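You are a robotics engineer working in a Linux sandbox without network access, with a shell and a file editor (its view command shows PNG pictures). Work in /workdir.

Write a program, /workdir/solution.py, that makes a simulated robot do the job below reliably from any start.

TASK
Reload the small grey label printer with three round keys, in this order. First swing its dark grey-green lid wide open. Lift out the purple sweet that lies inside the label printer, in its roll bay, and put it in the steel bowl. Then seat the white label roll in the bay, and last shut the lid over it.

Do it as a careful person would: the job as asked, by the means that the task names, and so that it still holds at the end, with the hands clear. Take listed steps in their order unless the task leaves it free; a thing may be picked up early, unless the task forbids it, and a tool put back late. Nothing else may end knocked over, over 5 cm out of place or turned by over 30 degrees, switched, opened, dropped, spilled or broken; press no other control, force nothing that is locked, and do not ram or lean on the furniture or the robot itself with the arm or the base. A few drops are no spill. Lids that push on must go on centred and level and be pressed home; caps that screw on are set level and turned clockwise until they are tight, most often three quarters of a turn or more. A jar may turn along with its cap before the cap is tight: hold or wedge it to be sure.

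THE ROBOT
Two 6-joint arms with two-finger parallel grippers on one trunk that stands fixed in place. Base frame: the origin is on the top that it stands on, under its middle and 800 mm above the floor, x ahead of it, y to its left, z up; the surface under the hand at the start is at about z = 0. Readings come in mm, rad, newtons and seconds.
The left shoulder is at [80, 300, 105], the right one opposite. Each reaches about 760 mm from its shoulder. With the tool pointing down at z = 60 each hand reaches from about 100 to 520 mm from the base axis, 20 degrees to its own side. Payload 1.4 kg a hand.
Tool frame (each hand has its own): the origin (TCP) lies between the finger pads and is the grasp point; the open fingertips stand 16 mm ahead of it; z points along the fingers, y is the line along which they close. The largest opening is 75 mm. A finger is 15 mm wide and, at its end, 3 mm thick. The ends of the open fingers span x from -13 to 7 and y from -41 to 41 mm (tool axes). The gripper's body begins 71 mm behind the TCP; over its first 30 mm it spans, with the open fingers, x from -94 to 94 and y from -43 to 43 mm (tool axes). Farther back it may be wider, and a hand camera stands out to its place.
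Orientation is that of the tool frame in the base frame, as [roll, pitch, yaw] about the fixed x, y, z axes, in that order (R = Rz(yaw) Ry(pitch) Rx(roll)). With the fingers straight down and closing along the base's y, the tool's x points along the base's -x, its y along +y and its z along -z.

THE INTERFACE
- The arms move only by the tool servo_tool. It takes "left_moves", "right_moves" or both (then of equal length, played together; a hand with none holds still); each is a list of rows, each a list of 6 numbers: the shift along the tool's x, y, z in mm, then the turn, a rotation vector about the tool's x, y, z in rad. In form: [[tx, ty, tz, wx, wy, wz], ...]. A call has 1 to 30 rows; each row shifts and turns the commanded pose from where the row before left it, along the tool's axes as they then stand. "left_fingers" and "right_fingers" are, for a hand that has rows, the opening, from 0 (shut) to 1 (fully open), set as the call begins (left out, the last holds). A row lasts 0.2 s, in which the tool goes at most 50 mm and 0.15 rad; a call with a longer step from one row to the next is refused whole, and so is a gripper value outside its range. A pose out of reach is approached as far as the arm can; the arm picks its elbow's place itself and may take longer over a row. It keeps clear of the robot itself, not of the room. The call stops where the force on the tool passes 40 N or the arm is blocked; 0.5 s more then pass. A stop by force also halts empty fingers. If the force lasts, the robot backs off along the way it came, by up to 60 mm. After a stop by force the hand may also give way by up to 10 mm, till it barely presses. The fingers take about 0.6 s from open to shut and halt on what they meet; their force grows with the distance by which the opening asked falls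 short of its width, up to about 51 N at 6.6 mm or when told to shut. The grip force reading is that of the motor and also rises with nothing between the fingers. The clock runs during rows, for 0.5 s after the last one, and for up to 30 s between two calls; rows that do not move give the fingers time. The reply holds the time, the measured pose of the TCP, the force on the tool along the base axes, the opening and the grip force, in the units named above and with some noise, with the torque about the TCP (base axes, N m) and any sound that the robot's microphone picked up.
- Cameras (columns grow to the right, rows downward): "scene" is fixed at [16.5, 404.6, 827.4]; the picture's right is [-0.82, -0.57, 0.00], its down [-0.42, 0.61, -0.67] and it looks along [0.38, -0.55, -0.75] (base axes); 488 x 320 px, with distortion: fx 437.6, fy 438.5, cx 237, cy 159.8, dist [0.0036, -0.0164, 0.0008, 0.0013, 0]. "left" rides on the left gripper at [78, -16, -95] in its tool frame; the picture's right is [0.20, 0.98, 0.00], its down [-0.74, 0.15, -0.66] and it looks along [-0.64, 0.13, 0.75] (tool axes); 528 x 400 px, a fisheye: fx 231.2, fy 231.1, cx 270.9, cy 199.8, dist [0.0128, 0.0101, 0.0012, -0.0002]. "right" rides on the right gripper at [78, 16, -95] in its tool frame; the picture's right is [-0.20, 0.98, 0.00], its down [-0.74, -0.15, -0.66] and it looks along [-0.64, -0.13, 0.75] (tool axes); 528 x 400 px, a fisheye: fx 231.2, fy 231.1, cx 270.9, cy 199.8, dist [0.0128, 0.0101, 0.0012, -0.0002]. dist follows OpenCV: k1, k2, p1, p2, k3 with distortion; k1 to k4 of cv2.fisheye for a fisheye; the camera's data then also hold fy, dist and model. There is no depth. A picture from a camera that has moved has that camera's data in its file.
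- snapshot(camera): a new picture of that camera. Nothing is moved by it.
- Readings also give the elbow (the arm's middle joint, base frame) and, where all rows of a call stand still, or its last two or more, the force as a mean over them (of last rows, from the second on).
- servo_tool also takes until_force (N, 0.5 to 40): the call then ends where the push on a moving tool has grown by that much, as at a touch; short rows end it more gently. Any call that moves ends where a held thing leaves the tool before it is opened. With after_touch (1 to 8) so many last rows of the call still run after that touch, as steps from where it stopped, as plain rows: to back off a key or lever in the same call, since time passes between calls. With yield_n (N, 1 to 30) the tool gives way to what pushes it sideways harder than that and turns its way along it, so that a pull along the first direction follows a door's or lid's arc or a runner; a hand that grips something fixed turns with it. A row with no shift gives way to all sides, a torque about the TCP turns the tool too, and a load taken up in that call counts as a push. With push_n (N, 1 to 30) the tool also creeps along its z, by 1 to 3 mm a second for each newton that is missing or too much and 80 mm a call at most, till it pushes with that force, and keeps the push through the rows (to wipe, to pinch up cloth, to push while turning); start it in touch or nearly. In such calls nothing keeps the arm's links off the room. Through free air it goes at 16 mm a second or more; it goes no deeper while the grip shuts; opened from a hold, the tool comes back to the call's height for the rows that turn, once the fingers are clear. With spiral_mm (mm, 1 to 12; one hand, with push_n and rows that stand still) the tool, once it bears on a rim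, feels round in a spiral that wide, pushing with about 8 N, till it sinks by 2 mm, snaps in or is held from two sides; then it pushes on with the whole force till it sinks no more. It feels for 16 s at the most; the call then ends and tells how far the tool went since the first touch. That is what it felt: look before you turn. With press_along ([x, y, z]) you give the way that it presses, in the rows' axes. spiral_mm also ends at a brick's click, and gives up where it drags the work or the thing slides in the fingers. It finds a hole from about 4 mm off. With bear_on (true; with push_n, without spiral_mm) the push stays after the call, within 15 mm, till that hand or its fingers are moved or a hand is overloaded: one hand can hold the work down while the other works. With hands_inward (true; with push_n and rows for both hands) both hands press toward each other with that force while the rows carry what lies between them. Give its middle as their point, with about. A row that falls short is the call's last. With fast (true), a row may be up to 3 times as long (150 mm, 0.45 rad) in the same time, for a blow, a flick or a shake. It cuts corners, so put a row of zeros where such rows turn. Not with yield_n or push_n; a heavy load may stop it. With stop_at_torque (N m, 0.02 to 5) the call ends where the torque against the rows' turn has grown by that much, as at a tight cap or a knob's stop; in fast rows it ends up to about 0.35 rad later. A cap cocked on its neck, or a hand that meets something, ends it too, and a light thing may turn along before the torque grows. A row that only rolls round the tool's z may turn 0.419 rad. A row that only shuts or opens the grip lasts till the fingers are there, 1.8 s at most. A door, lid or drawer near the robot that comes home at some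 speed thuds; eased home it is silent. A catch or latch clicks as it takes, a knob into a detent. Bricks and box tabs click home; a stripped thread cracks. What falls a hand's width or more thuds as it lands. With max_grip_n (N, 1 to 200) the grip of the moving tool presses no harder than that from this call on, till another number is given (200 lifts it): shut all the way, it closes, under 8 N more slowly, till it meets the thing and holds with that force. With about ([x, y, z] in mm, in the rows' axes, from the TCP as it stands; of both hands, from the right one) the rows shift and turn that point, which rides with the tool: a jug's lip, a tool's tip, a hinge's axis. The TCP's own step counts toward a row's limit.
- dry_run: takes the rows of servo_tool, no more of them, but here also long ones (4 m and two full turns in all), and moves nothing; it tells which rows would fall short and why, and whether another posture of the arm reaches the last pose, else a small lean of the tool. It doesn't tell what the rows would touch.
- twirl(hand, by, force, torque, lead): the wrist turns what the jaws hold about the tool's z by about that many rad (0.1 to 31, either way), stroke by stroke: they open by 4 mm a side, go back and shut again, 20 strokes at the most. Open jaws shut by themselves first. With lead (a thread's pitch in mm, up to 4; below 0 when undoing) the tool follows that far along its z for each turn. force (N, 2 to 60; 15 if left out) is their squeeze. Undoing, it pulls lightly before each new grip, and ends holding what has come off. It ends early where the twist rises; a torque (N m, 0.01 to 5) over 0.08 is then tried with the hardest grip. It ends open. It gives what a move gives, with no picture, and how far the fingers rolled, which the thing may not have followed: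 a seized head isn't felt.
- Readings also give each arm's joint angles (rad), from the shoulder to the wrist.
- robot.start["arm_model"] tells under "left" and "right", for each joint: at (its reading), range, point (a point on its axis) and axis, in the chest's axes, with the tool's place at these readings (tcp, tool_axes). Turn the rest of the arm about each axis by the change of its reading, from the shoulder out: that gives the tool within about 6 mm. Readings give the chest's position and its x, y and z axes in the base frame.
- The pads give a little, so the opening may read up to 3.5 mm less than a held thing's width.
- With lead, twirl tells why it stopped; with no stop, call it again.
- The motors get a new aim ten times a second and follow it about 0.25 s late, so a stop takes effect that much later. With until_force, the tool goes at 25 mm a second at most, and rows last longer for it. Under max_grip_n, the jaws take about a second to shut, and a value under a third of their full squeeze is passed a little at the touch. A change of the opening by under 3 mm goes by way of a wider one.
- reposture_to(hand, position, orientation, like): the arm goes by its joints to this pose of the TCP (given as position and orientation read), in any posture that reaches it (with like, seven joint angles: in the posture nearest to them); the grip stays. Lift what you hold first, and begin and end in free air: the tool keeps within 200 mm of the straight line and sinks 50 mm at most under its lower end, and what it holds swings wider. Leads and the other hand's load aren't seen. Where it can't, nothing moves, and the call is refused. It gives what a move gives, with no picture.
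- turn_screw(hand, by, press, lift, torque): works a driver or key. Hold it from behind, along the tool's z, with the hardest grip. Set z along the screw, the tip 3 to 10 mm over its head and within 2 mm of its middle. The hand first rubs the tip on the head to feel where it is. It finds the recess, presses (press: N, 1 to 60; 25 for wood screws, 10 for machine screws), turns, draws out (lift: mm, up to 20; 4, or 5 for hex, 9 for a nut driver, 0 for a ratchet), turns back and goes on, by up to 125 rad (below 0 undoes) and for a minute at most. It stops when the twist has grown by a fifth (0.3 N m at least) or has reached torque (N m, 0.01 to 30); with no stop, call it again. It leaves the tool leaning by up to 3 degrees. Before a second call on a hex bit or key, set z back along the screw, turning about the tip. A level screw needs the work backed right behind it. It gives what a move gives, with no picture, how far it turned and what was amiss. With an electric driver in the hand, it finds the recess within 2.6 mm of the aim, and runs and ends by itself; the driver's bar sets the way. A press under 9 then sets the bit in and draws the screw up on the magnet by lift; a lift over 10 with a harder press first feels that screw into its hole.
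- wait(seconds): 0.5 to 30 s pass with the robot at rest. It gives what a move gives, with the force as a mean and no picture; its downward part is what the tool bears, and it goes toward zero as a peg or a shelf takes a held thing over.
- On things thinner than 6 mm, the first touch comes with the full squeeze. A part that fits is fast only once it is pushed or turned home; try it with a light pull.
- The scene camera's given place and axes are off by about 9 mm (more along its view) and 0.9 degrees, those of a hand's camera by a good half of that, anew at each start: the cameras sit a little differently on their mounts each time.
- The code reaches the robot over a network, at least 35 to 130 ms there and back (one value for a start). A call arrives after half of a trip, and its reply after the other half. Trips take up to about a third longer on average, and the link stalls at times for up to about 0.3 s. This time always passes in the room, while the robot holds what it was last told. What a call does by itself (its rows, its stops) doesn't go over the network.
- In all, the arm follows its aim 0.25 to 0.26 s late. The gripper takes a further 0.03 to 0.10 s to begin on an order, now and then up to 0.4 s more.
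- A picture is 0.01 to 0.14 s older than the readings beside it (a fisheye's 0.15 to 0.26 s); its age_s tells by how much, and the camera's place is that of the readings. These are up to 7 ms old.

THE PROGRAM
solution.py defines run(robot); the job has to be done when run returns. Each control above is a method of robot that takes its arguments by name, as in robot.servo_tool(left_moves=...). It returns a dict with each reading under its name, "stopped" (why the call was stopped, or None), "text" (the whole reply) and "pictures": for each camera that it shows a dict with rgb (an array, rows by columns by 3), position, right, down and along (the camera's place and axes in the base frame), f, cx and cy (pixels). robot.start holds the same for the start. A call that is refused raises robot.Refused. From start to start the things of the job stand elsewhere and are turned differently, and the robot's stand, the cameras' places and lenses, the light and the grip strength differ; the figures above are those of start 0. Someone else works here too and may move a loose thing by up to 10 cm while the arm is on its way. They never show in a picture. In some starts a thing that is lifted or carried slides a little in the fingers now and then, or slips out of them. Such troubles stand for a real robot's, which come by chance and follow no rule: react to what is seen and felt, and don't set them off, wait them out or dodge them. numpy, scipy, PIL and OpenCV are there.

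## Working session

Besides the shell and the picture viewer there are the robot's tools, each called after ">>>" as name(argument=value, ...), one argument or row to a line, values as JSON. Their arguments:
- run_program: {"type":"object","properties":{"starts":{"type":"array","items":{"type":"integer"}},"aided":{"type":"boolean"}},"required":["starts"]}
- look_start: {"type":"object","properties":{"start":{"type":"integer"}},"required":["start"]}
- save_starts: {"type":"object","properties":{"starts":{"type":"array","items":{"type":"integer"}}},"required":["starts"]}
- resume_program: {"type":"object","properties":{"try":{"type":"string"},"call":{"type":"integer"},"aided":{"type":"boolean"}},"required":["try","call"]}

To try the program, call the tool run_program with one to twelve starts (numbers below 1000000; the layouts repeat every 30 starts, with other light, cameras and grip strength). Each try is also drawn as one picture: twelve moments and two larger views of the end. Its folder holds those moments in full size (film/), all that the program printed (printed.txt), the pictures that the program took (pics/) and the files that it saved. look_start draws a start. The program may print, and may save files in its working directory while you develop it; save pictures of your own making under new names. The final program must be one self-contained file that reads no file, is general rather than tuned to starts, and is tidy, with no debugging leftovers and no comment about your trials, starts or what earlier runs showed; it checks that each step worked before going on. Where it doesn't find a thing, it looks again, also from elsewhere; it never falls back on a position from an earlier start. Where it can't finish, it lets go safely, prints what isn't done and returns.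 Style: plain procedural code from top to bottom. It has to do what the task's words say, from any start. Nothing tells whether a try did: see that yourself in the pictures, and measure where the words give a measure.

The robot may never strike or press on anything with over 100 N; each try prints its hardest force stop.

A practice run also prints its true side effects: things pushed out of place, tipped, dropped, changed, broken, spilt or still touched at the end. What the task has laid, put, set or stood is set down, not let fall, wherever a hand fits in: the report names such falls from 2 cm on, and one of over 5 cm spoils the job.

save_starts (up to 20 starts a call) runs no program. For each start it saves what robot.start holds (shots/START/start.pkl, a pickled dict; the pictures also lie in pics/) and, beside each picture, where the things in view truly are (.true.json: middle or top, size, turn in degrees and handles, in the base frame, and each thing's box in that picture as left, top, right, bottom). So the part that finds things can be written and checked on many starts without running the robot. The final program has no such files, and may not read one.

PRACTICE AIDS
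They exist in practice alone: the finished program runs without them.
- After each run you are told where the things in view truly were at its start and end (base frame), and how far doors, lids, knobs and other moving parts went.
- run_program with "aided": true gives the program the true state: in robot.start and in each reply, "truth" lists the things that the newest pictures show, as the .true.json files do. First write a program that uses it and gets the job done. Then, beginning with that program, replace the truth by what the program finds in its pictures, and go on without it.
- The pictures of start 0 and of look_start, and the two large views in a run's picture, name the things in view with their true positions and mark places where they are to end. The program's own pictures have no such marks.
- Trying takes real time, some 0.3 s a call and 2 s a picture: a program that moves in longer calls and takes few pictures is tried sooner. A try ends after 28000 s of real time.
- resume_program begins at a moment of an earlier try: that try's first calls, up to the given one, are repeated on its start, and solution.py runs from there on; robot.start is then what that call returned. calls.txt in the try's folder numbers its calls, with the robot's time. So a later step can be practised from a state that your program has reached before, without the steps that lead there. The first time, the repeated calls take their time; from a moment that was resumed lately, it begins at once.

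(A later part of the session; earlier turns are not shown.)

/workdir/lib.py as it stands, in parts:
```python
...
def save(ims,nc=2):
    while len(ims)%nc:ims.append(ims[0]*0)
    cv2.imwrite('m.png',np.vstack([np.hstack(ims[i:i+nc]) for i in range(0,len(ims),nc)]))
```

>>> run_program(
  starts=[3000,3001,3002,3003,3004,3005,3006,3007,3008,3009],
)

```text
start 3000: the program ran to its end; ended at 240 s after 129 calls; force stops 0; side effects: none; picture: runs/025_start3000/film.png
truly, at the start (base frame, mm): lid of the label printer middle [306.0, -22.0, 92.0], turned to -0.0 degrees (shut 0.0, open 105.0); steel mixing bowl middle [540.0, 159.0, 40.0], turned 66.0 degrees; label roll middle [245.0, -178.0, 21.0], turned 84.0 degrees; purple tub lid middle [370.0, 430.0, 64.0], turned -90.0 degrees; label printer cord middle [363.0, -221.0, 9.0]; label printer plug middle [518.0, -248.0, 21.0], turned -129.0 degrees; tub with the purple lid middle [370.0, 430.0, 33.0], turned -90.0 degrees; green tub lid middle [230.0, 430.0, 64.0], turned -90.0 degrees; tub with the green lid middle [230.0, 430.0, 33.0], turned -90.0 degrees; shop scale middle [370.0, -530.0, 210.0], turned -90.0 degrees; power key of the label printer middle [258.0, 68.0, 89.0], slid to -0.0 (shut 0.0, open 2.0); green sweets key of the label printer middle [234.0, 39.0, 89.0], slid to -0.0 (shut 0.0, open 2.0); sweet scoop middle [300.0, 565.0, 21.0], turned 2.0 degrees; label printer middle [267.0, 11.0, 44.0], turned -130.0 degrees; purple sweets key of the label printer middle [210.0, 9.0, 89.0], slid to -0.0 (shut 0.0, open 2.0); tongs middle [326.0, 690.0, 15.0], turned 0.0 degrees
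truly, at the end (base frame, mm): lid of the label printer middle [306.0, -22.0, 92.0], turned to -0.0 degrees (shut 0.0, open 105.0); purple sweet middle [530.0, 164.0, 10.0], turned -106.0 degrees; steel mixing bowl middle [540.0, 159.0, 40.0], turned 66.0 degrees; roll bay of the label printer top [305.0, -21.0, 39.0], turned -130.0 degrees; label printer cord middle [363.0, -221.0, 9.0]; power key of the label printer middle [258.0, 68.0, 89.0], slid to -0.0 (shut 0.0, open 2.0); label printer plug middle [518.0, -248.0, 21.0], turned -129.0 degrees; shop scale middle [370.0, -530.0, 210.0], turned -90.0 degrees; green sweets key of the label printer middle [234.0, 39.0, 89.0], slid to -0.0 (shut 0.0, open 2.0); purple sweets key of the label printer middle [210.0, 9.0, 89.0], slid to -0.0 (shut 0.0, open 2.0); label printer middle [267.0, 11.0, 44.0], turned -130.0 degrees; shop scale tare button middle [226.0, -590.0, 64.0], slid to -0.0 (shut 0.0, open 2.0); glass storage jar middle [606.0, 140.0, 512.0], turned -90.0 degrees
truly, parts that move: lid of the label printer turns from 0 (shut) to 105 (open) degrees: -0 at the start, -0 to 103.2 on the way, -0 at the end; power key of the label printer slides from 0 (shut) to 2 (open) mm: -0 at the start, -0 to -0 on the way, -0 at the end; green sweets key of the label printer slides from 0 (shut) to 2 (open) mm: -0 at the start, -0 to -0 on the way, -0 at the end; purple sweets key of the label printer slides from 0 (shut) to 2 (open) mm: -0 at the start, -0 to -0 on the way, -0 at the end; shop scale tare button slides from 0 (shut) to 2 (open) mm: -0 at the start, -0 to -0 on the way, -0 at the end
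Done: the sweet is in the bowl, the roll is seated and the lid is shut.

start 3001: the program ran to its end; ended at 241 s after 127 calls; force stops 0; side effects: none; picture: runs/025_start3001/film.png
truly, at the start (base frame, mm): lid of the label printer middle [306.0, -72.0, 92.0], turned to -0.0 degrees (shut 0.0, open 105.0); steel mixing bowl middle [528.0, 188.0, 40.0], turned 72.0 degrees; label roll middle [294.0, -320.0, 21.0], turned -55.0 degrees; roll bay of the label printer top [305.0, -71.0, 39.0], turned -130.0 degrees; purple tub lid middle [370.0, 380.0, 64.0], turned -90.0 degrees; label printer cord middle [371.0, -275.0, 9.0]; tub with the purple lid middle [370.0, 380.0, 33.0], turned -90.0 degrees; label printer plug middle [518.0, -298.0, 21.0], turned -130.0 degrees; green tub lid middle [230.0, 380.0, 64.0], turned -90.0 degrees; tub with the green lid middle [230.0, 380.0, 33.0], turned -90.0 degrees; sweet scoop middle [300.0, 515.0, 21.0], turned 2.0 degrees; shop scale middle [370.0, -580.0, 210.0], turned -90.0 degrees; label printer middle [267.0, -39.0, 44.0], turned -130.0 degrees; power key of the label printer middle [258.0, 18.0, 89.0], slid to -0.0 (shut 0.0, open 2.0); purple sweets key of the label printer middle [210.0, -41.0, 89.0], slid to -0.0 (shut 0.0, open 2.0); green sweets key of the label printer middle [234.0, -11.0, 89.0], slid to -0.0 (shut 0.0, open 2.0)
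truly, at the end (base frame, mm): lid of the label printer middle [306.0, -72.0, 92.0], turned to -0.0 degrees (shut 0.0, open 105.0); purple sweet middle [523.0, 190.0, 10.0], turned -111.0 degrees; steel mixing bowl middle [528.0, 188.0, 40.0], turned 72.0 degrees; roll bay of the label printer top [305.0, -71.0, 39.0], turned -130.0 degrees; purple tub lid middle [370.0, 380.0, 64.0], turned -90.0 degrees; green tub lid middle [230.0, 380.0, 64.0], turned -90.0 degrees; label printer cord middle [371.0, -275.0, 9.0]; tub with the purple lid middle [370.0, 380.0, 33.0], turned -90.0 degrees; label printer plug middle [518.0, -298.0, 21.0], turned -130.0 degrees; label printer middle [268.0, -39.0, 44.0], turned -130.0 degrees; shop scale middle [370.0, -580.0, 210.0], turned -90.0 degrees; tub with the white lid middle [606.0, 270.0, 463.0], turned -90.0 degrees; ink pad middle [606.0, 425.0, 438.0], turned -90.0 degrees; white tub lid middle [606.0, 270.0, 494.0], turned -90.0 degrees
truly, parts that move: lid of the label printer turns from 0 (shut) to 105 (open) degrees: -0 at the start, -0 to 102.2 on the way, -0 at the end; power key of the label printer slides from 0 (shut) to 2 (open) mm: -0 at the start, -0 to -0 on the way, -0 at the end; purple sweets key of the label printer slides from 0 (shut) to 2 (open) mm: -0 at the start, -0 to -0 on the way, -0 at the end; green sweets key of the label printer slides from 0 (shut) to 2 (open) mm: -0 at the start, -0 to -0 on the way, -0 at the end; shop scale tare button slides from 0 (shut) to 2 (open) mm: -0 at the start, -0 to -0 on the way, -0 at the end
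Done: the sweet is in the bowl, the roll is seated and the lid is shut.

start 3002: the program ran to its end; ended at 283 s after 147 calls; force stops 0; side effects: none; picture: runs/025_start3002/film.png
truly, at the start (base frame, mm): lid of the label printer middle [306.0, 28.0, 92.0], turned to -0.0 degrees (shut 0.0, open 105.0); steel mixing bowl middle [437.0, 298.0, 40.0], turned 97.0 degrees; label roll middle [260.0, -171.0, 22.0], turned 134.0 degrees; label printer cord middle [368.0, -174.0, 9.0]; label printer plug middle [518.0, -198.0, 21.0], turned -129.0 degrees; shop scale middle [370.0, -480.0, 210.0], turned -90.0 degrees; purple tub lid middle [370.0, 480.0, 64.0], turned -90.0 degrees; tub with the purple lid middle [370.0, 480.0, 33.0], turned -90.0 degrees; power key of the label printer middle [258.0, 118.0, 89.0], slid to -0.0 (shut 0.0, open 2.0); green tub lid middle [230.0, 480.0, 64.0], turned -90.0 degrees; green sweets key of the label printer middle [234.0, 89.0, 89.0], slid to -0.0 (shut 0.0, open 2.0); tub with the green lid middle [230.0, 480.0, 33.0], turned -90.0 degrees; label printer middle [267.0, 61.0, 44.0], turned -130.0 degrees; purple sweets key of the label printer middle [210.0, 59.0, 89.0], slid to -0.0 (shut 0.0, open 2.0); sweet scoop middle [300.0, 615.0, 21.0], turned 2.0 degrees; tub with the white lid middle [606.0, 370.0, 463.0], turned -90.0 degrees
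truly, at the end (base frame, mm): lid of the label printer middle [306.0, 28.0, 92.0], turned to -0.0 degrees (shut 0.0, open 105.0); purple sweet middle [430.0, 301.0, 10.0], turned -90.0 degrees; steel mixing bowl middle [437.0, 298.0, 40.0], turned 97.0 degrees; label printer cord middle [367.0, -174.0, 9.0]; shop scale middle [370.0, -480.0, 210.0], turned -90.0 degrees; purple tub lid middle [370.0, 480.0, 64.0], turned -90.0 degrees; green tub lid middle [230.0, 480.0, 64.0], turned -90.0 degrees; tub with the purple lid middle [370.0, 480.0, 33.0], turned -90.0 degrees; label printer plug middle [518.0, -198.0, 21.0], turned -129.0 degrees; tub with the green lid middle [230.0, 480.0, 33.0], turned -90.0 degrees; label printer middle [267.0, 60.0, 44.0], turned -130.0 degrees; sweet scoop middle [300.0, 615.0, 21.0], turned 2.0 degrees; tub with the white lid middle [606.0, 370.0, 463.0], turned -90.0 degrees; white tub lid middle [606.0, 370.0, 494.0], turned -90.0 degrees; glass storage jar middle [606.0, 190.0, 512.0], turned -90.0 degrees; ink pad middle [606.0, 525.0, 438.0], turned -90.0 degrees
truly, parts that move: lid of the label printer turns from 0 (shut) to 105 (open) degrees: -0 at the start, -0 to 102.4 on the way, -0 at the end; power key of the label printer slides from 0 (shut) to 2 (open) mm: -0 at the start, -0 to -0 on the way, -0 at the end; green sweets key of the label printer slides from 0 (shut) to 2 (open) mm: -0 at the start, -0 to -0 on the way, -0 at the end; purple sweets key of the label printer slides from 0 (shut) to 2 (open) mm: -0 at the start, -0 to -0 on the way, -0 at the end; shop scale tare button slides from 0 (shut) to 2 (open) mm: -0 at the start, -0 to -0 on the way, -0 at the end
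Done: the sweet is in the bowl, the roll is seated and the lid is shut.

start 3003: the program ran to its end; ended at 238 s after 127 calls; force stops 0; side effects: none; picture: runs/025_start3003/film.png
truly, at the start (base frame, mm): lid of the label printer middle [306.0, -22.0, 92.0], turned to -0.0 degrees (shut 0.0, open 105.0); steel mixing bowl middle [549.0, 216.0, 40.0], turned -179.0 degrees; label roll middle [215.0, -158.0, 21.0], turned -32.0 degrees; purple tub lid middle [370.0, 430.0, 64.0], turned -90.0 degrees; label printer cord middle [363.0, -221.0, 9.0]; tub with the purple lid middle [370.0, 430.0, 33.0], turned -90.0 degrees; label printer plug middle [518.0, -248.0, 21.0], turned -129.0 degrees; green tub lid middle [230.0, 430.0, 64.0], turned -90.0 degrees; tub with the green lid middle [230.0, 430.0, 33.0], turned -90.0 degrees; shop scale middle [370.0, -530.0, 210.0], turned -90.0 degrees; power key of the label printer middle [258.0, 68.0, 89.0], slid to -0.0 (shut 0.0, open 2.0); sweet scoop middle [300.0, 565.0, 21.0], turned 2.0 degrees; green sweets key of the label printer middle [234.0, 39.0, 89.0], slid to -0.0 (shut 0.0, open 2.0); label printer middle [267.0, 11.0, 44.0], turned -130.0 degrees; purple sweets key of the label printer middle [210.0, 9.0, 89.0], slid to -0.0 (shut 0.0, open 2.0); tub with the white lid middle [606.0, 320.0, 463.0], turned -90.0 degrees
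truly, at the end (base frame, mm): lid of the label printer middle [306.0, -22.0, 92.0], turned to -0.0 degrees (shut 0.0, open 105.0); purple sweet middle [547.0, 217.0, 10.0], turned -100.0 degrees; steel mixing bowl middle [549.0, 216.0, 40.0], turned -179.0 degrees; roll bay of the label printer top [305.0, -21.0, 39.0], turned -130.0 degrees; purple tub lid middle [370.0, 430.0, 64.0], turned -90.0 degrees; label printer cord middle [363.0, -221.0, 9.0]; green tub lid middle [230.0, 430.0, 64.0], turned -90.0 degrees; tub with the purple lid middle [370.0, 430.0, 33.0], turned -90.0 degrees; tub with the green lid middle [230.0, 430.0, 33.0], turned -90.0 degrees; power key of the label printer middle [259.0, 68.0, 89.0], slid to -0.0 (shut 0.0, open 2.0); label printer plug middle [518.0, -248.0, 21.0], turned -129.0 degrees; shop scale middle [370.0, -530.0, 210.0], turned -90.0 degrees; green sweets key of the label printer middle [234.0, 39.0, 89.0], slid to -0.0 (shut 0.0, open 2.0); purple sweets key of the label printer middle [210.0, 9.0, 89.0], slid to -0.0 (shut 0.0, open 2.0); label printer middle [267.0, 11.0, 44.0], turned -130.0 degrees; sweet scoop middle [300.0, 565.0, 21.0], turned 2.0 degrees
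truly, parts that move: lid of the label printer turns from 0 (shut) to 105 (open) degrees: -0 at the start, -0 to 102.7 on the way, -0 at the end; power key of the label printer slides from 0 (shut) to 2 (open) mm: -0 at the start, -0 to -0 on the way, -0 at the end; green sweets key of the label printer slides from 0 (shut) to 2 (open) mm: -0 at the start, -0 to -0 on the way, -0 at the end; purple sweets key of the label printer slides from 0 (shut) to 2 (open) mm: -0 at the start, -0 to -0 on the way, -0 at the end; shop scale tare button slides from 0 (shut) to 2 (open) mm: -0 at the start, -0 to -0 on the way, -0 at the end
Done: the sweet is in the bowl, the roll is seated and the lid is shut.

start 3004: the program ran to its end; ended at 235 s after 125 calls; force stops 0; side effects: none; picture: runs/025_start3004/film.png
truly, at the start (base frame, mm): lid of the label printer middle [306.0, -22.0, 92.0], turned to -0.0 degrees (shut 0.0, open 105.0); steel mixing bowl middle [558.0, 122.0, 40.0], turned -58.0 degrees; label roll middle [82.0, -97.0, 21.0], turned 11.0 degrees; label printer cord middle [363.0, -221.0, 9.0]; purple tub lid middle [370.0, 430.0, 64.0], turned -90.0 degrees; label printer plug middle [518.0, -248.0, 21.0], turned -129.0 degrees; tub with the purple lid middle [370.0, 430.0, 33.0], turned -90.0 degrees; green tub lid middle [230.0, 430.0, 64.0], turned -90.0 degrees; shop scale middle [370.0, -530.0, 210.0], turned -90.0 degrees; tub with the green lid middle [230.0, 430.0, 33.0], turned -90.0 degrees; power key of the label printer middle [258.0, 68.0, 89.0], slid to -0.0 (shut 0.0, open 2.0); green sweets key of the label printer middle [234.0, 39.0, 89.0], slid to -0.0 (shut 0.0, open 2.0); sweet scoop middle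 [300.0, 565.0, 21.0], turned 2.0 degrees; label printer middle [267.0, 11.0, 44.0], turned -130.0 degrees; purple sweets key of the label printer middle [210.0, 9.0, 89.0], slid to -0.0 (shut 0.0, open 2.0); tongs middle [326.0, 690.0, 15.0], turned 0.0 degrees
truly, at the end (base frame, mm): lid of the label printer middle [306.0, -22.0, 92.0], turned to -0.0 degrees (shut 0.0, open 105.0); purple sweet middle [554.0, 123.0, 10.0], turned -104.0 degrees; steel mixing bowl middle [558.0, 122.0, 40.0], turned -58.0 degrees; roll bay of the label printer top [305.0, -21.0, 39.0], turned -130.0 degrees; label printer cord middle [363.0, -221.0, 9.0]; purple tub lid middle [370.0, 430.0, 64.0], turned -90.0 degrees; green tub lid middle [230.0, 430.0, 64.0], turned -90.0 degrees; tub with the purple lid middle [370.0, 430.0, 33.0], turned -90.0 degrees; tub with the green lid middle [230.0, 430.0, 33.0], turned -90.0 degrees; power key of the label printer middle [259.0, 68.0, 89.0], slid to -0.0 (shut 0.0, open 2.0); label printer plug middle [518.0, -248.0, 21.0], turned -129.0 degrees; shop scale middle [370.0, -530.0, 210.0], turned -90.0 degrees; green sweets key of the label printer middle [234.0, 39.0, 89.0], slid to -0.0 (shut 0.0, open 2.0); purple sweets key of the label printer middle [210.0, 9.0, 89.0], slid to -0.0 (shut 0.0, open 2.0); label printer middle [267.0, 11.0, 44.0], turned -130.0 degrees; sweet scoop middle [300.0, 565.0, 21.0], turned 2.0 degrees
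truly, parts that move: lid of the label printer turns from 0 (shut) to 105 (open) degrees: -0 at the start, -0 to 102.5 on the way, -0 at the end; power key of the label printer slides from 0 (shut) to 2 (open) mm: -0 at the start, -0 to -0 on the way, -0 at the end; green sweets key of the label printer slides from 0 (shut) to 2 (open) mm: -0 at the start, -0 to -0 on the way, -0 at the end; purple sweets key of the label printer slides from 0 (shut) to 2 (open) mm: -0 at the start, -0 to -0 on the way, -0 at the end; shop scale tare button slides from 0 (shut) to 2 (open) mm: -0 at the start, -0 to -0 on the way, -0 at the end
Done: the sweet is in the bowl, the roll is seated and the lid is shut.

start 3005: the program ran to its end; ended at 243 s after 128 calls; force stops 0; side effects: none; picture: runs/025_start3005/film.png
truly, at the start (base frame, mm): lid of the label printer middle [306.0, 28.0, 92.0], turned to -0.0 degrees (shut 0.0, open 105.0); steel mixing bowl middle [545.0, 246.0, 40.0], turned 93.0 degrees; label roll middle [168.0, -174.0, 21.0], turned -92.0 degrees; label printer cord middle [363.0, -171.0, 9.0]; label printer plug middle [518.0, -198.0, 21.0], turned -129.0 degrees; shop scale middle [370.0, -480.0, 210.0], turned -90.0 degrees; purple tub lid middle [370.0, 480.0, 64.0], turned -90.0 degrees; tub with the purple lid middle [370.0, 480.0, 33.0], turned -90.0 degrees; power key of the label printer middle [258.0, 118.0, 89.0], slid to -0.0 (shut 0.0, open 2.0); green tub lid middle [230.0, 480.0, 64.0], turned -90.0 degrees; green sweets key of the label printer middle [234.0, 89.0, 89.0], slid to -0.0 (shut 0.0, open 2.0); tub with the green lid middle [230.0, 480.0, 33.0], turned -90.0 degrees; label printer middle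 [267.0, 61.0, 44.0], turned -130.0 degrees; purple sweets key of the label printer middle [210.0, 59.0, 89.0], slid to -0.0 (shut 0.0, open 2.0); sweet scoop middle [300.0, 615.0, 21.0], turned 2.0 degrees
truly, at the end (base frame, mm): lid of the label printer middle [306.0, 28.0, 92.0], turned to -0.0 degrees (shut 0.0, open 105.0); purple sweet middle [537.0, 248.0, 10.0], turned -96.0 degrees; steel mixing bowl middle [545.0, 246.0, 40.0], turned 93.0 degrees; roll bay of the label printer top [305.0, 29.0, 39.0], turned -130.0 degrees; power key of the label printer middle [258.0, 118.0, 89.0], slid to -0.0 (shut 0.0, open 2.0); label printer cord middle [363.0, -171.0, 9.0]; shop scale middle [370.0, -480.0, 210.0], turned -90.0 degrees; purple tub lid middle [370.0, 480.0, 64.0], turned -90.0 degrees; green sweets key of the label printer middle [234.0, 89.0, 89.0], slid to -0.0 (shut 0.0, open 2.0); green tub lid middle [230.0, 480.0, 64.0], turned -90.0 degrees; tub with the purple lid middle [370.0, 480.0, 33.0], turned -90.0 degrees; label printer plug middle [518.0, -198.0, 21.0], turned -129.0 degrees; purple sweets key of the label printer middle [210.0, 59.0, 89.0], slid to -0.0 (shut 0.0, open 2.0); tub with the green lid middle [230.0, 480.0, 33.0], turned -90.0 degrees; label printer middle [267.0, 61.0, 44.0], turned -130.0 degrees; shop scale tare button middle [226.0, -540.0, 64.0], slid to -0.0 (shut 0.0, open 2.0)
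truly, parts that move: lid of the label printer turns from 0 (shut) to 105 (open) degrees: -0 at the start, -0 to 102.7 on the way, -0 at the end; power key of the label printer slides from 0 (shut) to 2 (open) mm: -0 at the start, -0 to -0 on the way, -0 at the end; green sweets key of the label printer slides from 0 (shut) to 2 (open) mm: -0 at the start, -0 to -0 on the way, -0 at the end; purple sweets key of the label printer slides from 0 (shut) to 2 (open) mm: -0 at the start, -0 to -0 on the way, -0 at the end; shop scale tare button slides from 0 (shut) to 2 (open) mm: -0 at the start, -0 to -0 on the way, -0 at the end
Done: the sweet is in the bowl, the roll is seated and the lid is shut.

start 3006: the program ran to its end; ended at 236 s after 130 calls; force stops 0; side effects: none; picture: runs/025_start3006/film.png
truly, at the start (base frame, mm): lid of the label printer middle [306.0, 28.0, 92.0], turned to -0.0 degrees (shut 0.0, open 105.0); steel mixing bowl middle [583.0, 284.0, 40.0], turned -69.0 degrees; label roll middle [227.0, -110.0, 21.0], turned 142.0 degrees; label printer cord middle [363.0, -171.0, 9.0]; label printer plug middle [518.0, -198.0, 21.0], turned -129.0 degrees; shop scale middle [370.0, -480.0, 210.0], turned -90.0 degrees; purple tub lid middle [370.0, 480.0, 64.0], turned -90.0 degrees; tub with the purple lid middle [370.0, 480.0, 33.0], turned -90.0 degrees; power key of the label printer middle [258.0, 118.0, 89.0], slid to -0.0 (shut 0.0, open 2.0); green tub lid middle [230.0, 480.0, 64.0], turned -90.0 degrees; tub with the green lid middle [230.0, 480.0, 33.0], turned -90.0 degrees; green sweets key of the label printer middle [234.0, 89.0, 89.0], slid to -0.0 (shut 0.0, open 2.0); label printer middle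 [267.0, 61.0, 44.0], turned -130.0 degrees; purple sweets key of the label printer middle [210.0, 59.0, 89.0], slid to -0.0 (shut 0.0, open 2.0); sweet scoop middle [300.0, 615.0, 21.0], turned 2.0 degrees; glass storage jar middle [606.0, 190.0, 512.0], turned -90.0 degrees
truly, at the end (base frame, mm): lid of the label printer middle [306.0, 28.0, 92.0], turned to -0.0 degrees (shut 0.0, open 105.0); purple sweet middle [582.0, 285.0, 10.0], turned -90.0 degrees; steel mixing bowl middle [583.0, 284.0, 40.0], turned -69.0 degrees; power key of the label printer middle [259.0, 117.0, 89.0], slid to -0.0 (shut 0.0, open 2.0); label printer cord middle [362.0, -171.0, 9.0]; shop scale middle [370.0, -480.0, 210.0], turned -90.0 degrees; purple tub lid middle [370.0, 480.0, 64.0], turned -90.0 degrees; green sweets key of the label printer middle [234.0, 88.0, 89.0], slid to -0.0 (shut 0.0, open 2.0); green tub lid middle [230.0, 480.0, 64.0], turned -90.0 degrees; tub with the purple lid middle [370.0, 480.0, 33.0], turned -90.0 degrees; label printer plug middle [518.0, -198.0, 21.0], turned -129.0 degrees; purple sweets key of the label printer middle [210.0, 59.0, 89.0], slid to -0.0 (shut 0.0, open 2.0); tub with the green lid middle [230.0, 480.0, 33.0], turned -90.0 degrees; label printer middle [267.0, 60.0, 44.0], turned -130.0 degrees; shop scale tare button middle [226.0, -540.0, 64.0], slid to -0.0 (shut 0.0, open 2.0); sweet scoop middle [300.0, 615.0, 21.0], turned 2.0 degrees
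truly, parts that move: lid of the label printer turns from 0 (shut) to 105 (open) degrees: -0 at the start, -0 to 103 on the way, -0 at the end; power key of the label printer slides from 0 (shut) to 2 (open) mm: -0 at the start, -0 to -0 on the way, -0 at the end; green sweets key of the label printer slides from 0 (shut) to 2 (open) mm: -0 at the start, -0 to -0 on the way, -0 at the end; purple sweets key of the label printer slides from 0 (shut) to 2 (open) mm: -0 at the start, -0 to -0 on the way, -0 at the end; shop scale tare button slides from 0 (shut) to 2 (open) mm: -0 at the start, -0 to -0 on the way, -0 at the end
Done: the sweet is in the bowl, the roll is seated and the lid is shut.

start 3007: the program ran to its end; ended at 239 s after 123 calls; force stops 0; side effects: none; picture: runs/025_start3007/film.png
truly, at the start (base frame, mm): lid of the label printer middle [306.0, 28.0, 92.0], turned to -0.0 degrees (shut 0.0, open 105.0); steel mixing bowl middle [542.0, 182.0, 40.0], turned -101.0 degrees; label roll middle [215.0, -103.0, 21.0], turned -23.0 degrees; label printer cord middle [363.0, -171.0, 9.0]; label printer plug middle [518.0, -198.0, 21.0], turned -129.0 degrees; shop scale middle [370.0, -480.0, 210.0], turned -90.0 degrees; purple tub lid middle [370.0, 480.0, 64.0], turned -90.0 degrees; tub with the purple lid middle [370.0, 480.0, 33.0], turned -90.0 degrees; power key of the label printer middle [258.0, 118.0, 89.0], slid to -0.0 (shut 0.0, open 2.0); green tub lid middle [230.0, 480.0, 64.0], turned -90.0 degrees; green sweets key of the label printer middle [234.0, 89.0, 89.0], slid to -0.0 (shut 0.0, open 2.0); tub with the green lid middle [230.0, 480.0, 33.0], turned -90.0 degrees; label printer middle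 [267.0, 61.0, 44.0], turned -130.0 degrees; purple sweets key of the label printer middle [210.0, 59.0, 89.0], slid to -0.0 (shut 0.0, open 2.0); sweet scoop middle [300.0, 615.0, 21.0], turned 2.0 degrees
truly, at the end (base frame, mm): lid of the label printer middle [306.0, 28.0, 92.0], turned to -0.0 degrees (shut 0.0, open 105.0); purple sweet middle [537.0, 182.0, 10.0], turned -105.0 degrees; steel mixing bowl middle [542.0, 182.0, 40.0], turned -101.0 degrees; roll bay of the label printer top [305.0, 29.0, 39.0], turned -130.0 degrees; power key of the label printer middle [259.0, 118.0, 89.0], slid to -0.0 (shut 0.0, open 2.0); label printer cord middle [363.0, -171.0, 9.0]; shop scale middle [370.0, -480.0, 210.0], turned -90.0 degrees; purple tub lid middle [370.0, 480.0, 64.0], turned -90.0 degrees; green sweets key of the label printer middle [234.0, 89.0, 89.0], slid to -0.0 (shut 0.0, open 2.0); green tub lid middle [230.0, 480.0, 64.0], turned -90.0 degrees; tub with the purple lid middle [370.0, 480.0, 33.0], turned -90.0 degrees; label printer plug middle [518.0, -198.0, 21.0], turned -129.0 degrees; purple sweets key of the label printer middle [210.0, 59.0, 89.0], slid to -0.0 (shut 0.0, open 2.0); tub with the green lid middle [230.0, 480.0, 33.0], turned -90.0 degrees; label printer middle [267.0, 61.0, 44.0], turned -130.0 degrees; shop scale tare button middle [226.0, -540.0, 64.0], slid to -0.0 (shut 0.0, open 2.0)
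truly, parts that move: lid of the label printer turns from 0 (shut) to 105 (open) degrees: -0 at the start, -0 to 103.6 on the way, -0 at the end; power key of the label printer slides from 0 (shut) to 2 (open) mm: -0 at the start, -0 to -0 on the way, -0 at the end; green sweets key of the label printer slides from 0 (shut) to 2 (open) mm: -0 at the start, -0 to -0 on the way, -0 at the end; purple sweets key of the label printer slides from 0 (shut) to 2 (open) mm: -0 at the start, -0 to -0 on the way, -0 at the end; shop scale tare button slides from 0 (shut) to 2 (open) mm: -0 at the start, -0 to -0 on the way, -0 at the end
Done: the sweet is in the bowl, the roll is seated and the lid is shut.

start 3008: the program ran to its end; ended at 240 s after 127 calls; force stops 0; side effects: none; picture: runs/025_start3008/film.png
truly, at the start (base frame, mm): lid of the label printer middle [306.0, -22.0, 92.0], turned to -0.0 degrees (shut 0.0, open 105.0); steel mixing bowl middle [524.0, 124.0, 40.0], turned 84.0 degrees; label roll middle [55.0, -110.0, 21.0], turned -21.0 degrees; label printer cord middle [363.0, -221.0, 9.0]; purple tub lid middle [370.0, 430.0, 64.0], turned -90.0 degrees; label printer plug middle [518.0, -248.0, 21.0], turned -129.0 degrees; tub with the purple lid middle [370.0, 430.0, 33.0], turned -90.0 degrees; green tub lid middle [230.0, 430.0, 64.0], turned -90.0 degrees; shop scale middle [370.0, -530.0, 210.0], turned -90.0 degrees; tub with the green lid middle [230.0, 430.0, 33.0], turned -90.0 degrees; power key of the label printer middle [258.0, 68.0, 89.0], slid to -0.0 (shut 0.0, open 2.0); green sweets key of the label printer middle [234.0, 39.0, 89.0], slid to -0.0 (shut 0.0, open 2.0); sweet scoop middle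 [300.0, 565.0, 21.0], turned 2.0 degrees; label printer middle [267.0, 11.0, 44.0], turned -130.0 degrees; purple sweets key of the label printer middle [210.0, 9.0, 89.0], slid to -0.0 (shut 0.0, open 2.0); shop scale tare button middle [226.0, -590.0, 64.0], slid to -0.0 (shut 0.0, open 2.0)
truly, at the end (base frame, mm): lid of the label printer middle [306.0, -22.0, 92.0], turned to -0.0 degrees (shut 0.0, open 105.0); purple sweet middle [516.0, 126.0, 10.0], turned -111.0 degrees; steel mixing bowl middle [524.0, 124.0, 40.0], turned 84.0 degrees; roll bay of the label printer top [305.0, -21.0, 39.0], turned -130.0 degrees; purple tub lid middle [370.0, 430.0, 64.0], turned -90.0 degrees; label printer cord middle [363.0, -221.0, 9.0]; power key of the label printer middle [258.0, 68.0, 89.0], slid to -0.0 (shut 0.0, open 2.0); label printer plug middle [518.0, -248.0, 21.0], turned -129.0 degrees; shop scale middle [370.0, -530.0, 210.0], turned -90.0 degrees; green sweets key of the label printer middle [234.0, 39.0, 89.0], slid to -0.0 (shut 0.0, open 2.0); purple sweets key of the label printer middle [210.0, 9.0, 89.0], slid to -0.0 (shut 0.0, open 2.0); label printer middle [267.0, 11.0, 44.0], turned -130.0 degrees; sweet scoop middle [300.0, 565.0, 21.0], turned 2.0 degrees; shop scale tare button middle [226.0, -590.0, 64.0], slid to -0.0 (shut 0.0, open 2.0); tub with the white lid middle [606.0, 320.0, 463.0], turned -90.0 degrees; ink pad middle [606.0, 475.0, 438.0], turned -90.0 degrees
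truly, parts that move: lid of the label printer turns from 0 (shut) to 105 (open) degrees: -0 at the start, -0 to 103.5 on the way, -0 at the end; power key of the label printer slides from 0 (shut) to 2 (open) mm: -0 at the start, -0 to -0 on the way, -0 at the end; green sweets key of the label printer slides from 0 (shut) to 2 (open) mm: -0 at the start, -0 to -0 on the way, -0 at the end; purple sweets key of the label printer slides from 0 (shut) to 2 (open) mm: -0 at the start, -0 to -0 on the way, -0 at the end; shop scale tare button slides from 0 (shut) to 2 (open) mm: -0 at the start, -0 to -0 on the way, -0 at the end
Done: the sweet is in the bowl, the roll is seated and the lid is shut.

start 3009: the program ran to its end; ended at 228 s after 122 calls; force stops 0; side effects: none; picture: runs/025_start3009/film.png
truly, at the start (base frame, mm): lid of the label printer middle [306.0, -22.0, 92.0], turned to -0.0 degrees (shut 0.0, open 105.0); steel mixing bowl middle [558.0, 229.0, 40.0], turned -85.0 degrees; label roll middle [256.0, -292.0, 21.0], turned -42.0 degrees; purple tub lid middle [370.0, 430.0, 64.0], turned -90.0 degrees; label printer cord middle [363.0, -221.0, 9.0]; label printer plug middle [518.0, -248.0, 21.0], turned -129.0 degrees; tub with the purple lid middle [370.0, 430.0, 33.0], turned -90.0 degrees; green tub lid middle [230.0, 430.0, 64.0], turned -90.0 degrees; tub with the green lid middle [230.0, 430.0, 33.0], turned -90.0 degrees; shop scale middle [370.0, -530.0, 210.0], turned -90.0 degrees; power key of the label printer middle [258.0, 68.0, 89.0], slid to -0.0 (shut 0.0, open 2.0); green sweets key of the label printer middle [234.0, 39.0, 89.0], slid to -0.0 (shut 0.0, open 2.0); sweet scoop middle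 [300.0, 565.0, 21.0], turned 2.0 degrees; label printer middle [267.0, 11.0, 44.0], turned -130.0 degrees; purple sweets key of the label printer middle [210.0, 9.0, 89.0], slid to -0.0 (shut 0.0, open 2.0); tub with the white lid middle [606.0, 320.0, 463.0], turned -90.0 degrees
truly, at the end (base frame, mm): lid of the label printer middle [307.0, -22.0, 92.0], turned to -0.0 degrees (shut 0.0, open 105.0); purple sweet middle [562.0, 230.0, 10.0], turned -104.0 degrees; steel mixing bowl middle [558.0, 229.0, 40.0], turned -85.0 degrees; roll bay of the label printer top [305.0, -20.0, 39.0], turned -130.0 degrees; purple tub lid middle [370.0, 430.0, 64.0], turned -90.0 degrees; label printer cord middle [362.0, -221.0, 9.0]; green tub lid middle [230.0, 430.0, 64.0], turned -90.0 degrees; tub with the purple lid middle [370.0, 430.0, 33.0], turned -90.0 degrees; label printer plug middle [518.0, -248.0, 21.0], turned -129.0 degrees; shop scale middle [370.0, -530.0, 210.0], turned -90.0 degrees; label printer middle [268.0, 11.0, 44.0], turned -130.0 degrees; tub with the white lid middle [606.0, 320.0, 463.0], turned -90.0 degrees; ink pad middle [606.0, 475.0, 438.0], turned -90.0 degrees; white tub lid middle [606.0, 320.0, 494.0], turned -90.0 degrees; glass storage jar middle [606.0, 140.0, 512.0], turned -90.0 degrees
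truly, parts that move: lid of the label printer turns from 0 (shut) to 105 (open) degrees: -0 at the start, -0 to 103.4 on the way, -0 at the end; power key of the label printer slides from 0 (shut) to 2 (open) mm: -0 at the start, -0 to -0 on the way, -0 at the end; green sweets key of the label printer slides from 0 (shut) to 2 (open) mm: -0 at the start, -0 to -0 on the way, -0 at the end; purple sweets key of the label printer slides from 0 (shut) to 2 (open) mm: -0 at the start, -0 to -0 on the way, -0 at the end; shop scale tare button slides from 0 (shut) to 2 (open) mm: -0 at the start, -0 to -0 on the way, -0 at the end
Done: the sweet is in the bowl, the roll is seated and the lid is shut.
```

```bash
cd /workdir; ls runs/025_start3002 runs/025_start3002/film; ls runs/025_start3002/pics | grep png | tr '\n' ' '; echo; sed -n '1,3p;95,104p' runs/025_start3002/calls.txt | cut -c1-160; grep -l "left the tool" runs/025*/calls.txt
```

```text
runs/025_start3002:
calls.txt
film
film.png
pics
printed.txt
solution.py

runs/025_start3002/film:
00_0s.png
01_21s.png
02_41s.png
03_54s.png
04_74s.png
05_96s.png
06_118s.png
07_143s.png
08_175s.png
09_202s.png
10_248s.png
11_283s.png
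000_left.png 000_right.png 000_scene.png 008_left.png 011_left.png 015_left.png 019_left.png 022_left.png 026_left.png 032_right.png 036_right.png 040_right.png 045_right.png 061_right.png 068_left.png 074_left.png 086_left.png 093_left.png 099_right.png 103_right.png 108_right.png 121_right.png 125_right.png 128_right.png 133_right.png 143_right.png 146_right.png 153_right.png 159_right.png 172_right.png 
1 0.1 s dry_run
2 2.3 s servo_tool
3 2.5 s dry_run
95 165.0 s servo_tool
96 166.2 s servo_tool
97 166.5 s dry_run
98 171.1 s servo_tool
99 171.2 s snapshot
100 172.0 s dry_run
101 175.0 s servo_tool
102 175.2 s snapshot
103 180.7 s dry_run
104 183.1 s servo_tool
```

```bash
cd /workdir && ls && ls runs 2>/dev/null | tail -5; cmp solution.py final_v1.py && echo same
```

```text
D.pkl
V.pkl
__pycache__
ba.py
ba2.py
cordcases.pkl
crop.py
dev
ed.py
ev.py
evroll.py
final_v1.py
lg.sh
lib.py
lint.py
m.png
m0.png
m1.png
m2.png
mk.sh
mont.py
o1.txt
o2.txt
pics
reg.py
reg2.py
runs
shots
solution.py
src
src_bak1
src_bak2
src_bak3
src_bak4
start0
summ.py
t.py
t1.py
t10.py
t11.py
t12.py
t13.py
t14.py
t15.py
t2.py
t3.py
t4.py
t5.py
t6.py
t7.py
t8.py
t9.py
z.png
z.py
z2.png
025_start3005
025_start3006
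025_start3007
025_start3008
025_start3009
same
```

```bash
cd /workdir && ls runs/025_start3002 runs/025_start3002/pics; cat runs/025_start3002/printed.txt; cat > seat.py <<'E'
import sys,glob
from PIL import Image,ImageDraw
def main(pat):
    ds=sorted(glob.glob('runs/'+pat+'*'))
    ds=[d for d in ds if glob.glob(d+'/pics/*_right.png')]
    W,H=396,300;nc=4
    M=Image.new('RGB',(W*nc,H*((len(ds)+nc-1)//nc)))
    for i,d in enumerate(ds):
        f=sorted(glob.glob(d+'/pics/*_right.png'))[-3]
        im=Image.open(f).convert('RGB').crop((132,60,132+264,260)).resize((W,H),Image.LANCZOS)
        ImageDraw.Draw(im).text((4,4),d.split('_')[-1]+' '+f.split('/')[-1],fill=(255,0,0))
        M.paste(im,((i%nc)*W,(i//nc)*H))
    M.save('m.png')
main(sys.argv[1])
E
python3 seat.py 025
```

```text
runs/025_start3002:
calls.txt
film
film.png
pics
printed.txt
solution.py

runs/025_start3002/pics:
000_left.json
000_left.png
000_right.json
000_right.png
000_scene.json
000_scene.png
008_left.json
008_left.png
011_left.json
011_left.png
015_left.json
015_left.png
019_left.json
019_left.png
022_left.json
022_left.png
026_left.json
026_left.png
032_right.json
032_right.png
036_right.json
036_right.png
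040_right.json
040_right.png
045_right.json
045_right.png
061_right.json
061_right.png
068_left.json
068_left.png
074_left.json
074_left.png
086_left.json
086_left.png
093_left.json
093_left.png
099_right.json
099_right.png
103_right.json
103_right.png
108_right.json
108_right.png
121_right.json
121_right.png
125_right.json
125_right.png
128_right.json
128_right.png
133_right.json
133_right.png
143_right.json
143_right.png
146_right.json
146_right.png
153_right.json
153_right.png
159_right.json
159_right.png
172_right.json
172_right.png
Done: the sweet is in the bowl, the roll is seated and the lid is shut.
```

View /workdir/m.png

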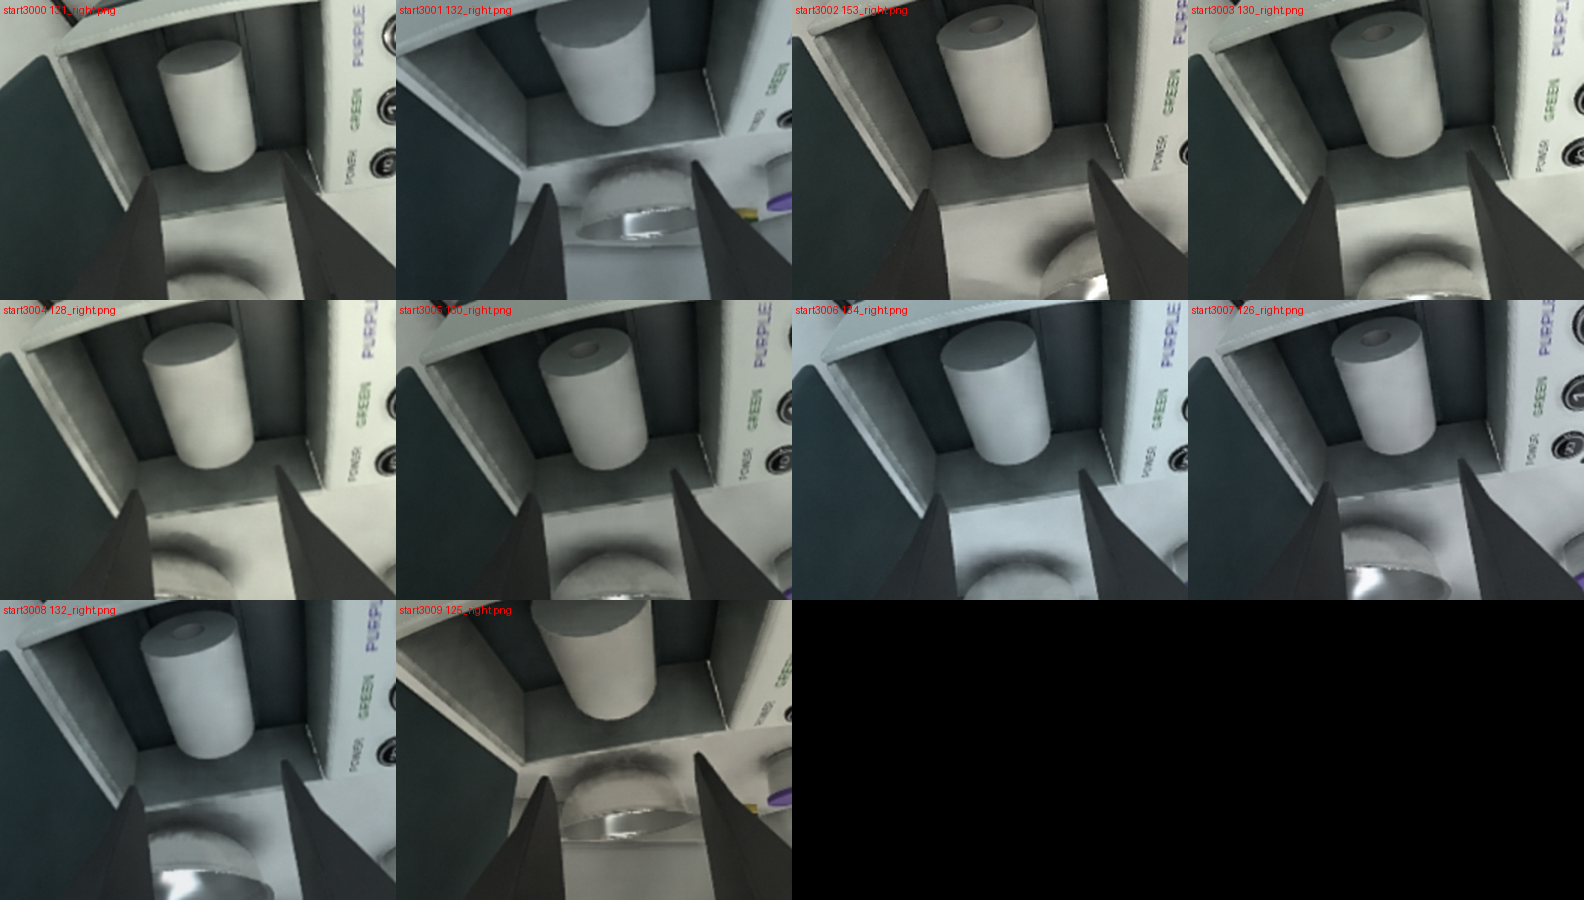

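```bash
cd /workdir && python3 - <<'E'
from PIL import Image,ImageDraw
d='runs/025_start3002/pics/'
fs=['099','103','108','121','125','128','133','143']
M=Image.new('RGB',(396*4,300*2))
for i,f in enumerate(fs):
    im=Image.open(d+f+'_right.png').convert('RGB').resize((396,300))
    ImageDraw.Draw(im).text((4,4),f,fill=(255,0,0))
    M.paste(im,((i%4)*396,(i//4)*300))
M.save('m.png')
E
sed -n 105,135p runs/025_start3002/calls.txt
```

```text
105 183.2 s snapshot
106 190.7 s servo_tool
107 191.9 s dry_run
108 194.9 s servo_tool
109 195.0 s snapshot
110 202.1 s servo_tool
111 202.9 s servo_tool
112 204.3 s servo_tool
113 207.1 s servo_tool
114 209.3 s servo_tool
115 210.9 s dry_run
116 216.7 s servo_tool
117 216.8 s snapshot
118 223.0 s dry_run
119 224.0 s servo_tool
120 224.1 s snapshot
121 230.4 s servo_tool
122 231.2 s servo_tool
123 233.1 s servo_tool
124 234.9 s servo_tool
125 236.9 s servo_tool
126 237.0 s snapshot
127 241.0 s servo_tool
128 241.6 s dry_run
129 248.2 s servo_tool
130 251.0 s servo_tool
131 251.1 s snapshot
132 253.4 s servo_tool
133 254.2 s servo_tool
134 255.6 s servo_tool
135 256.4 s servo_tool
```

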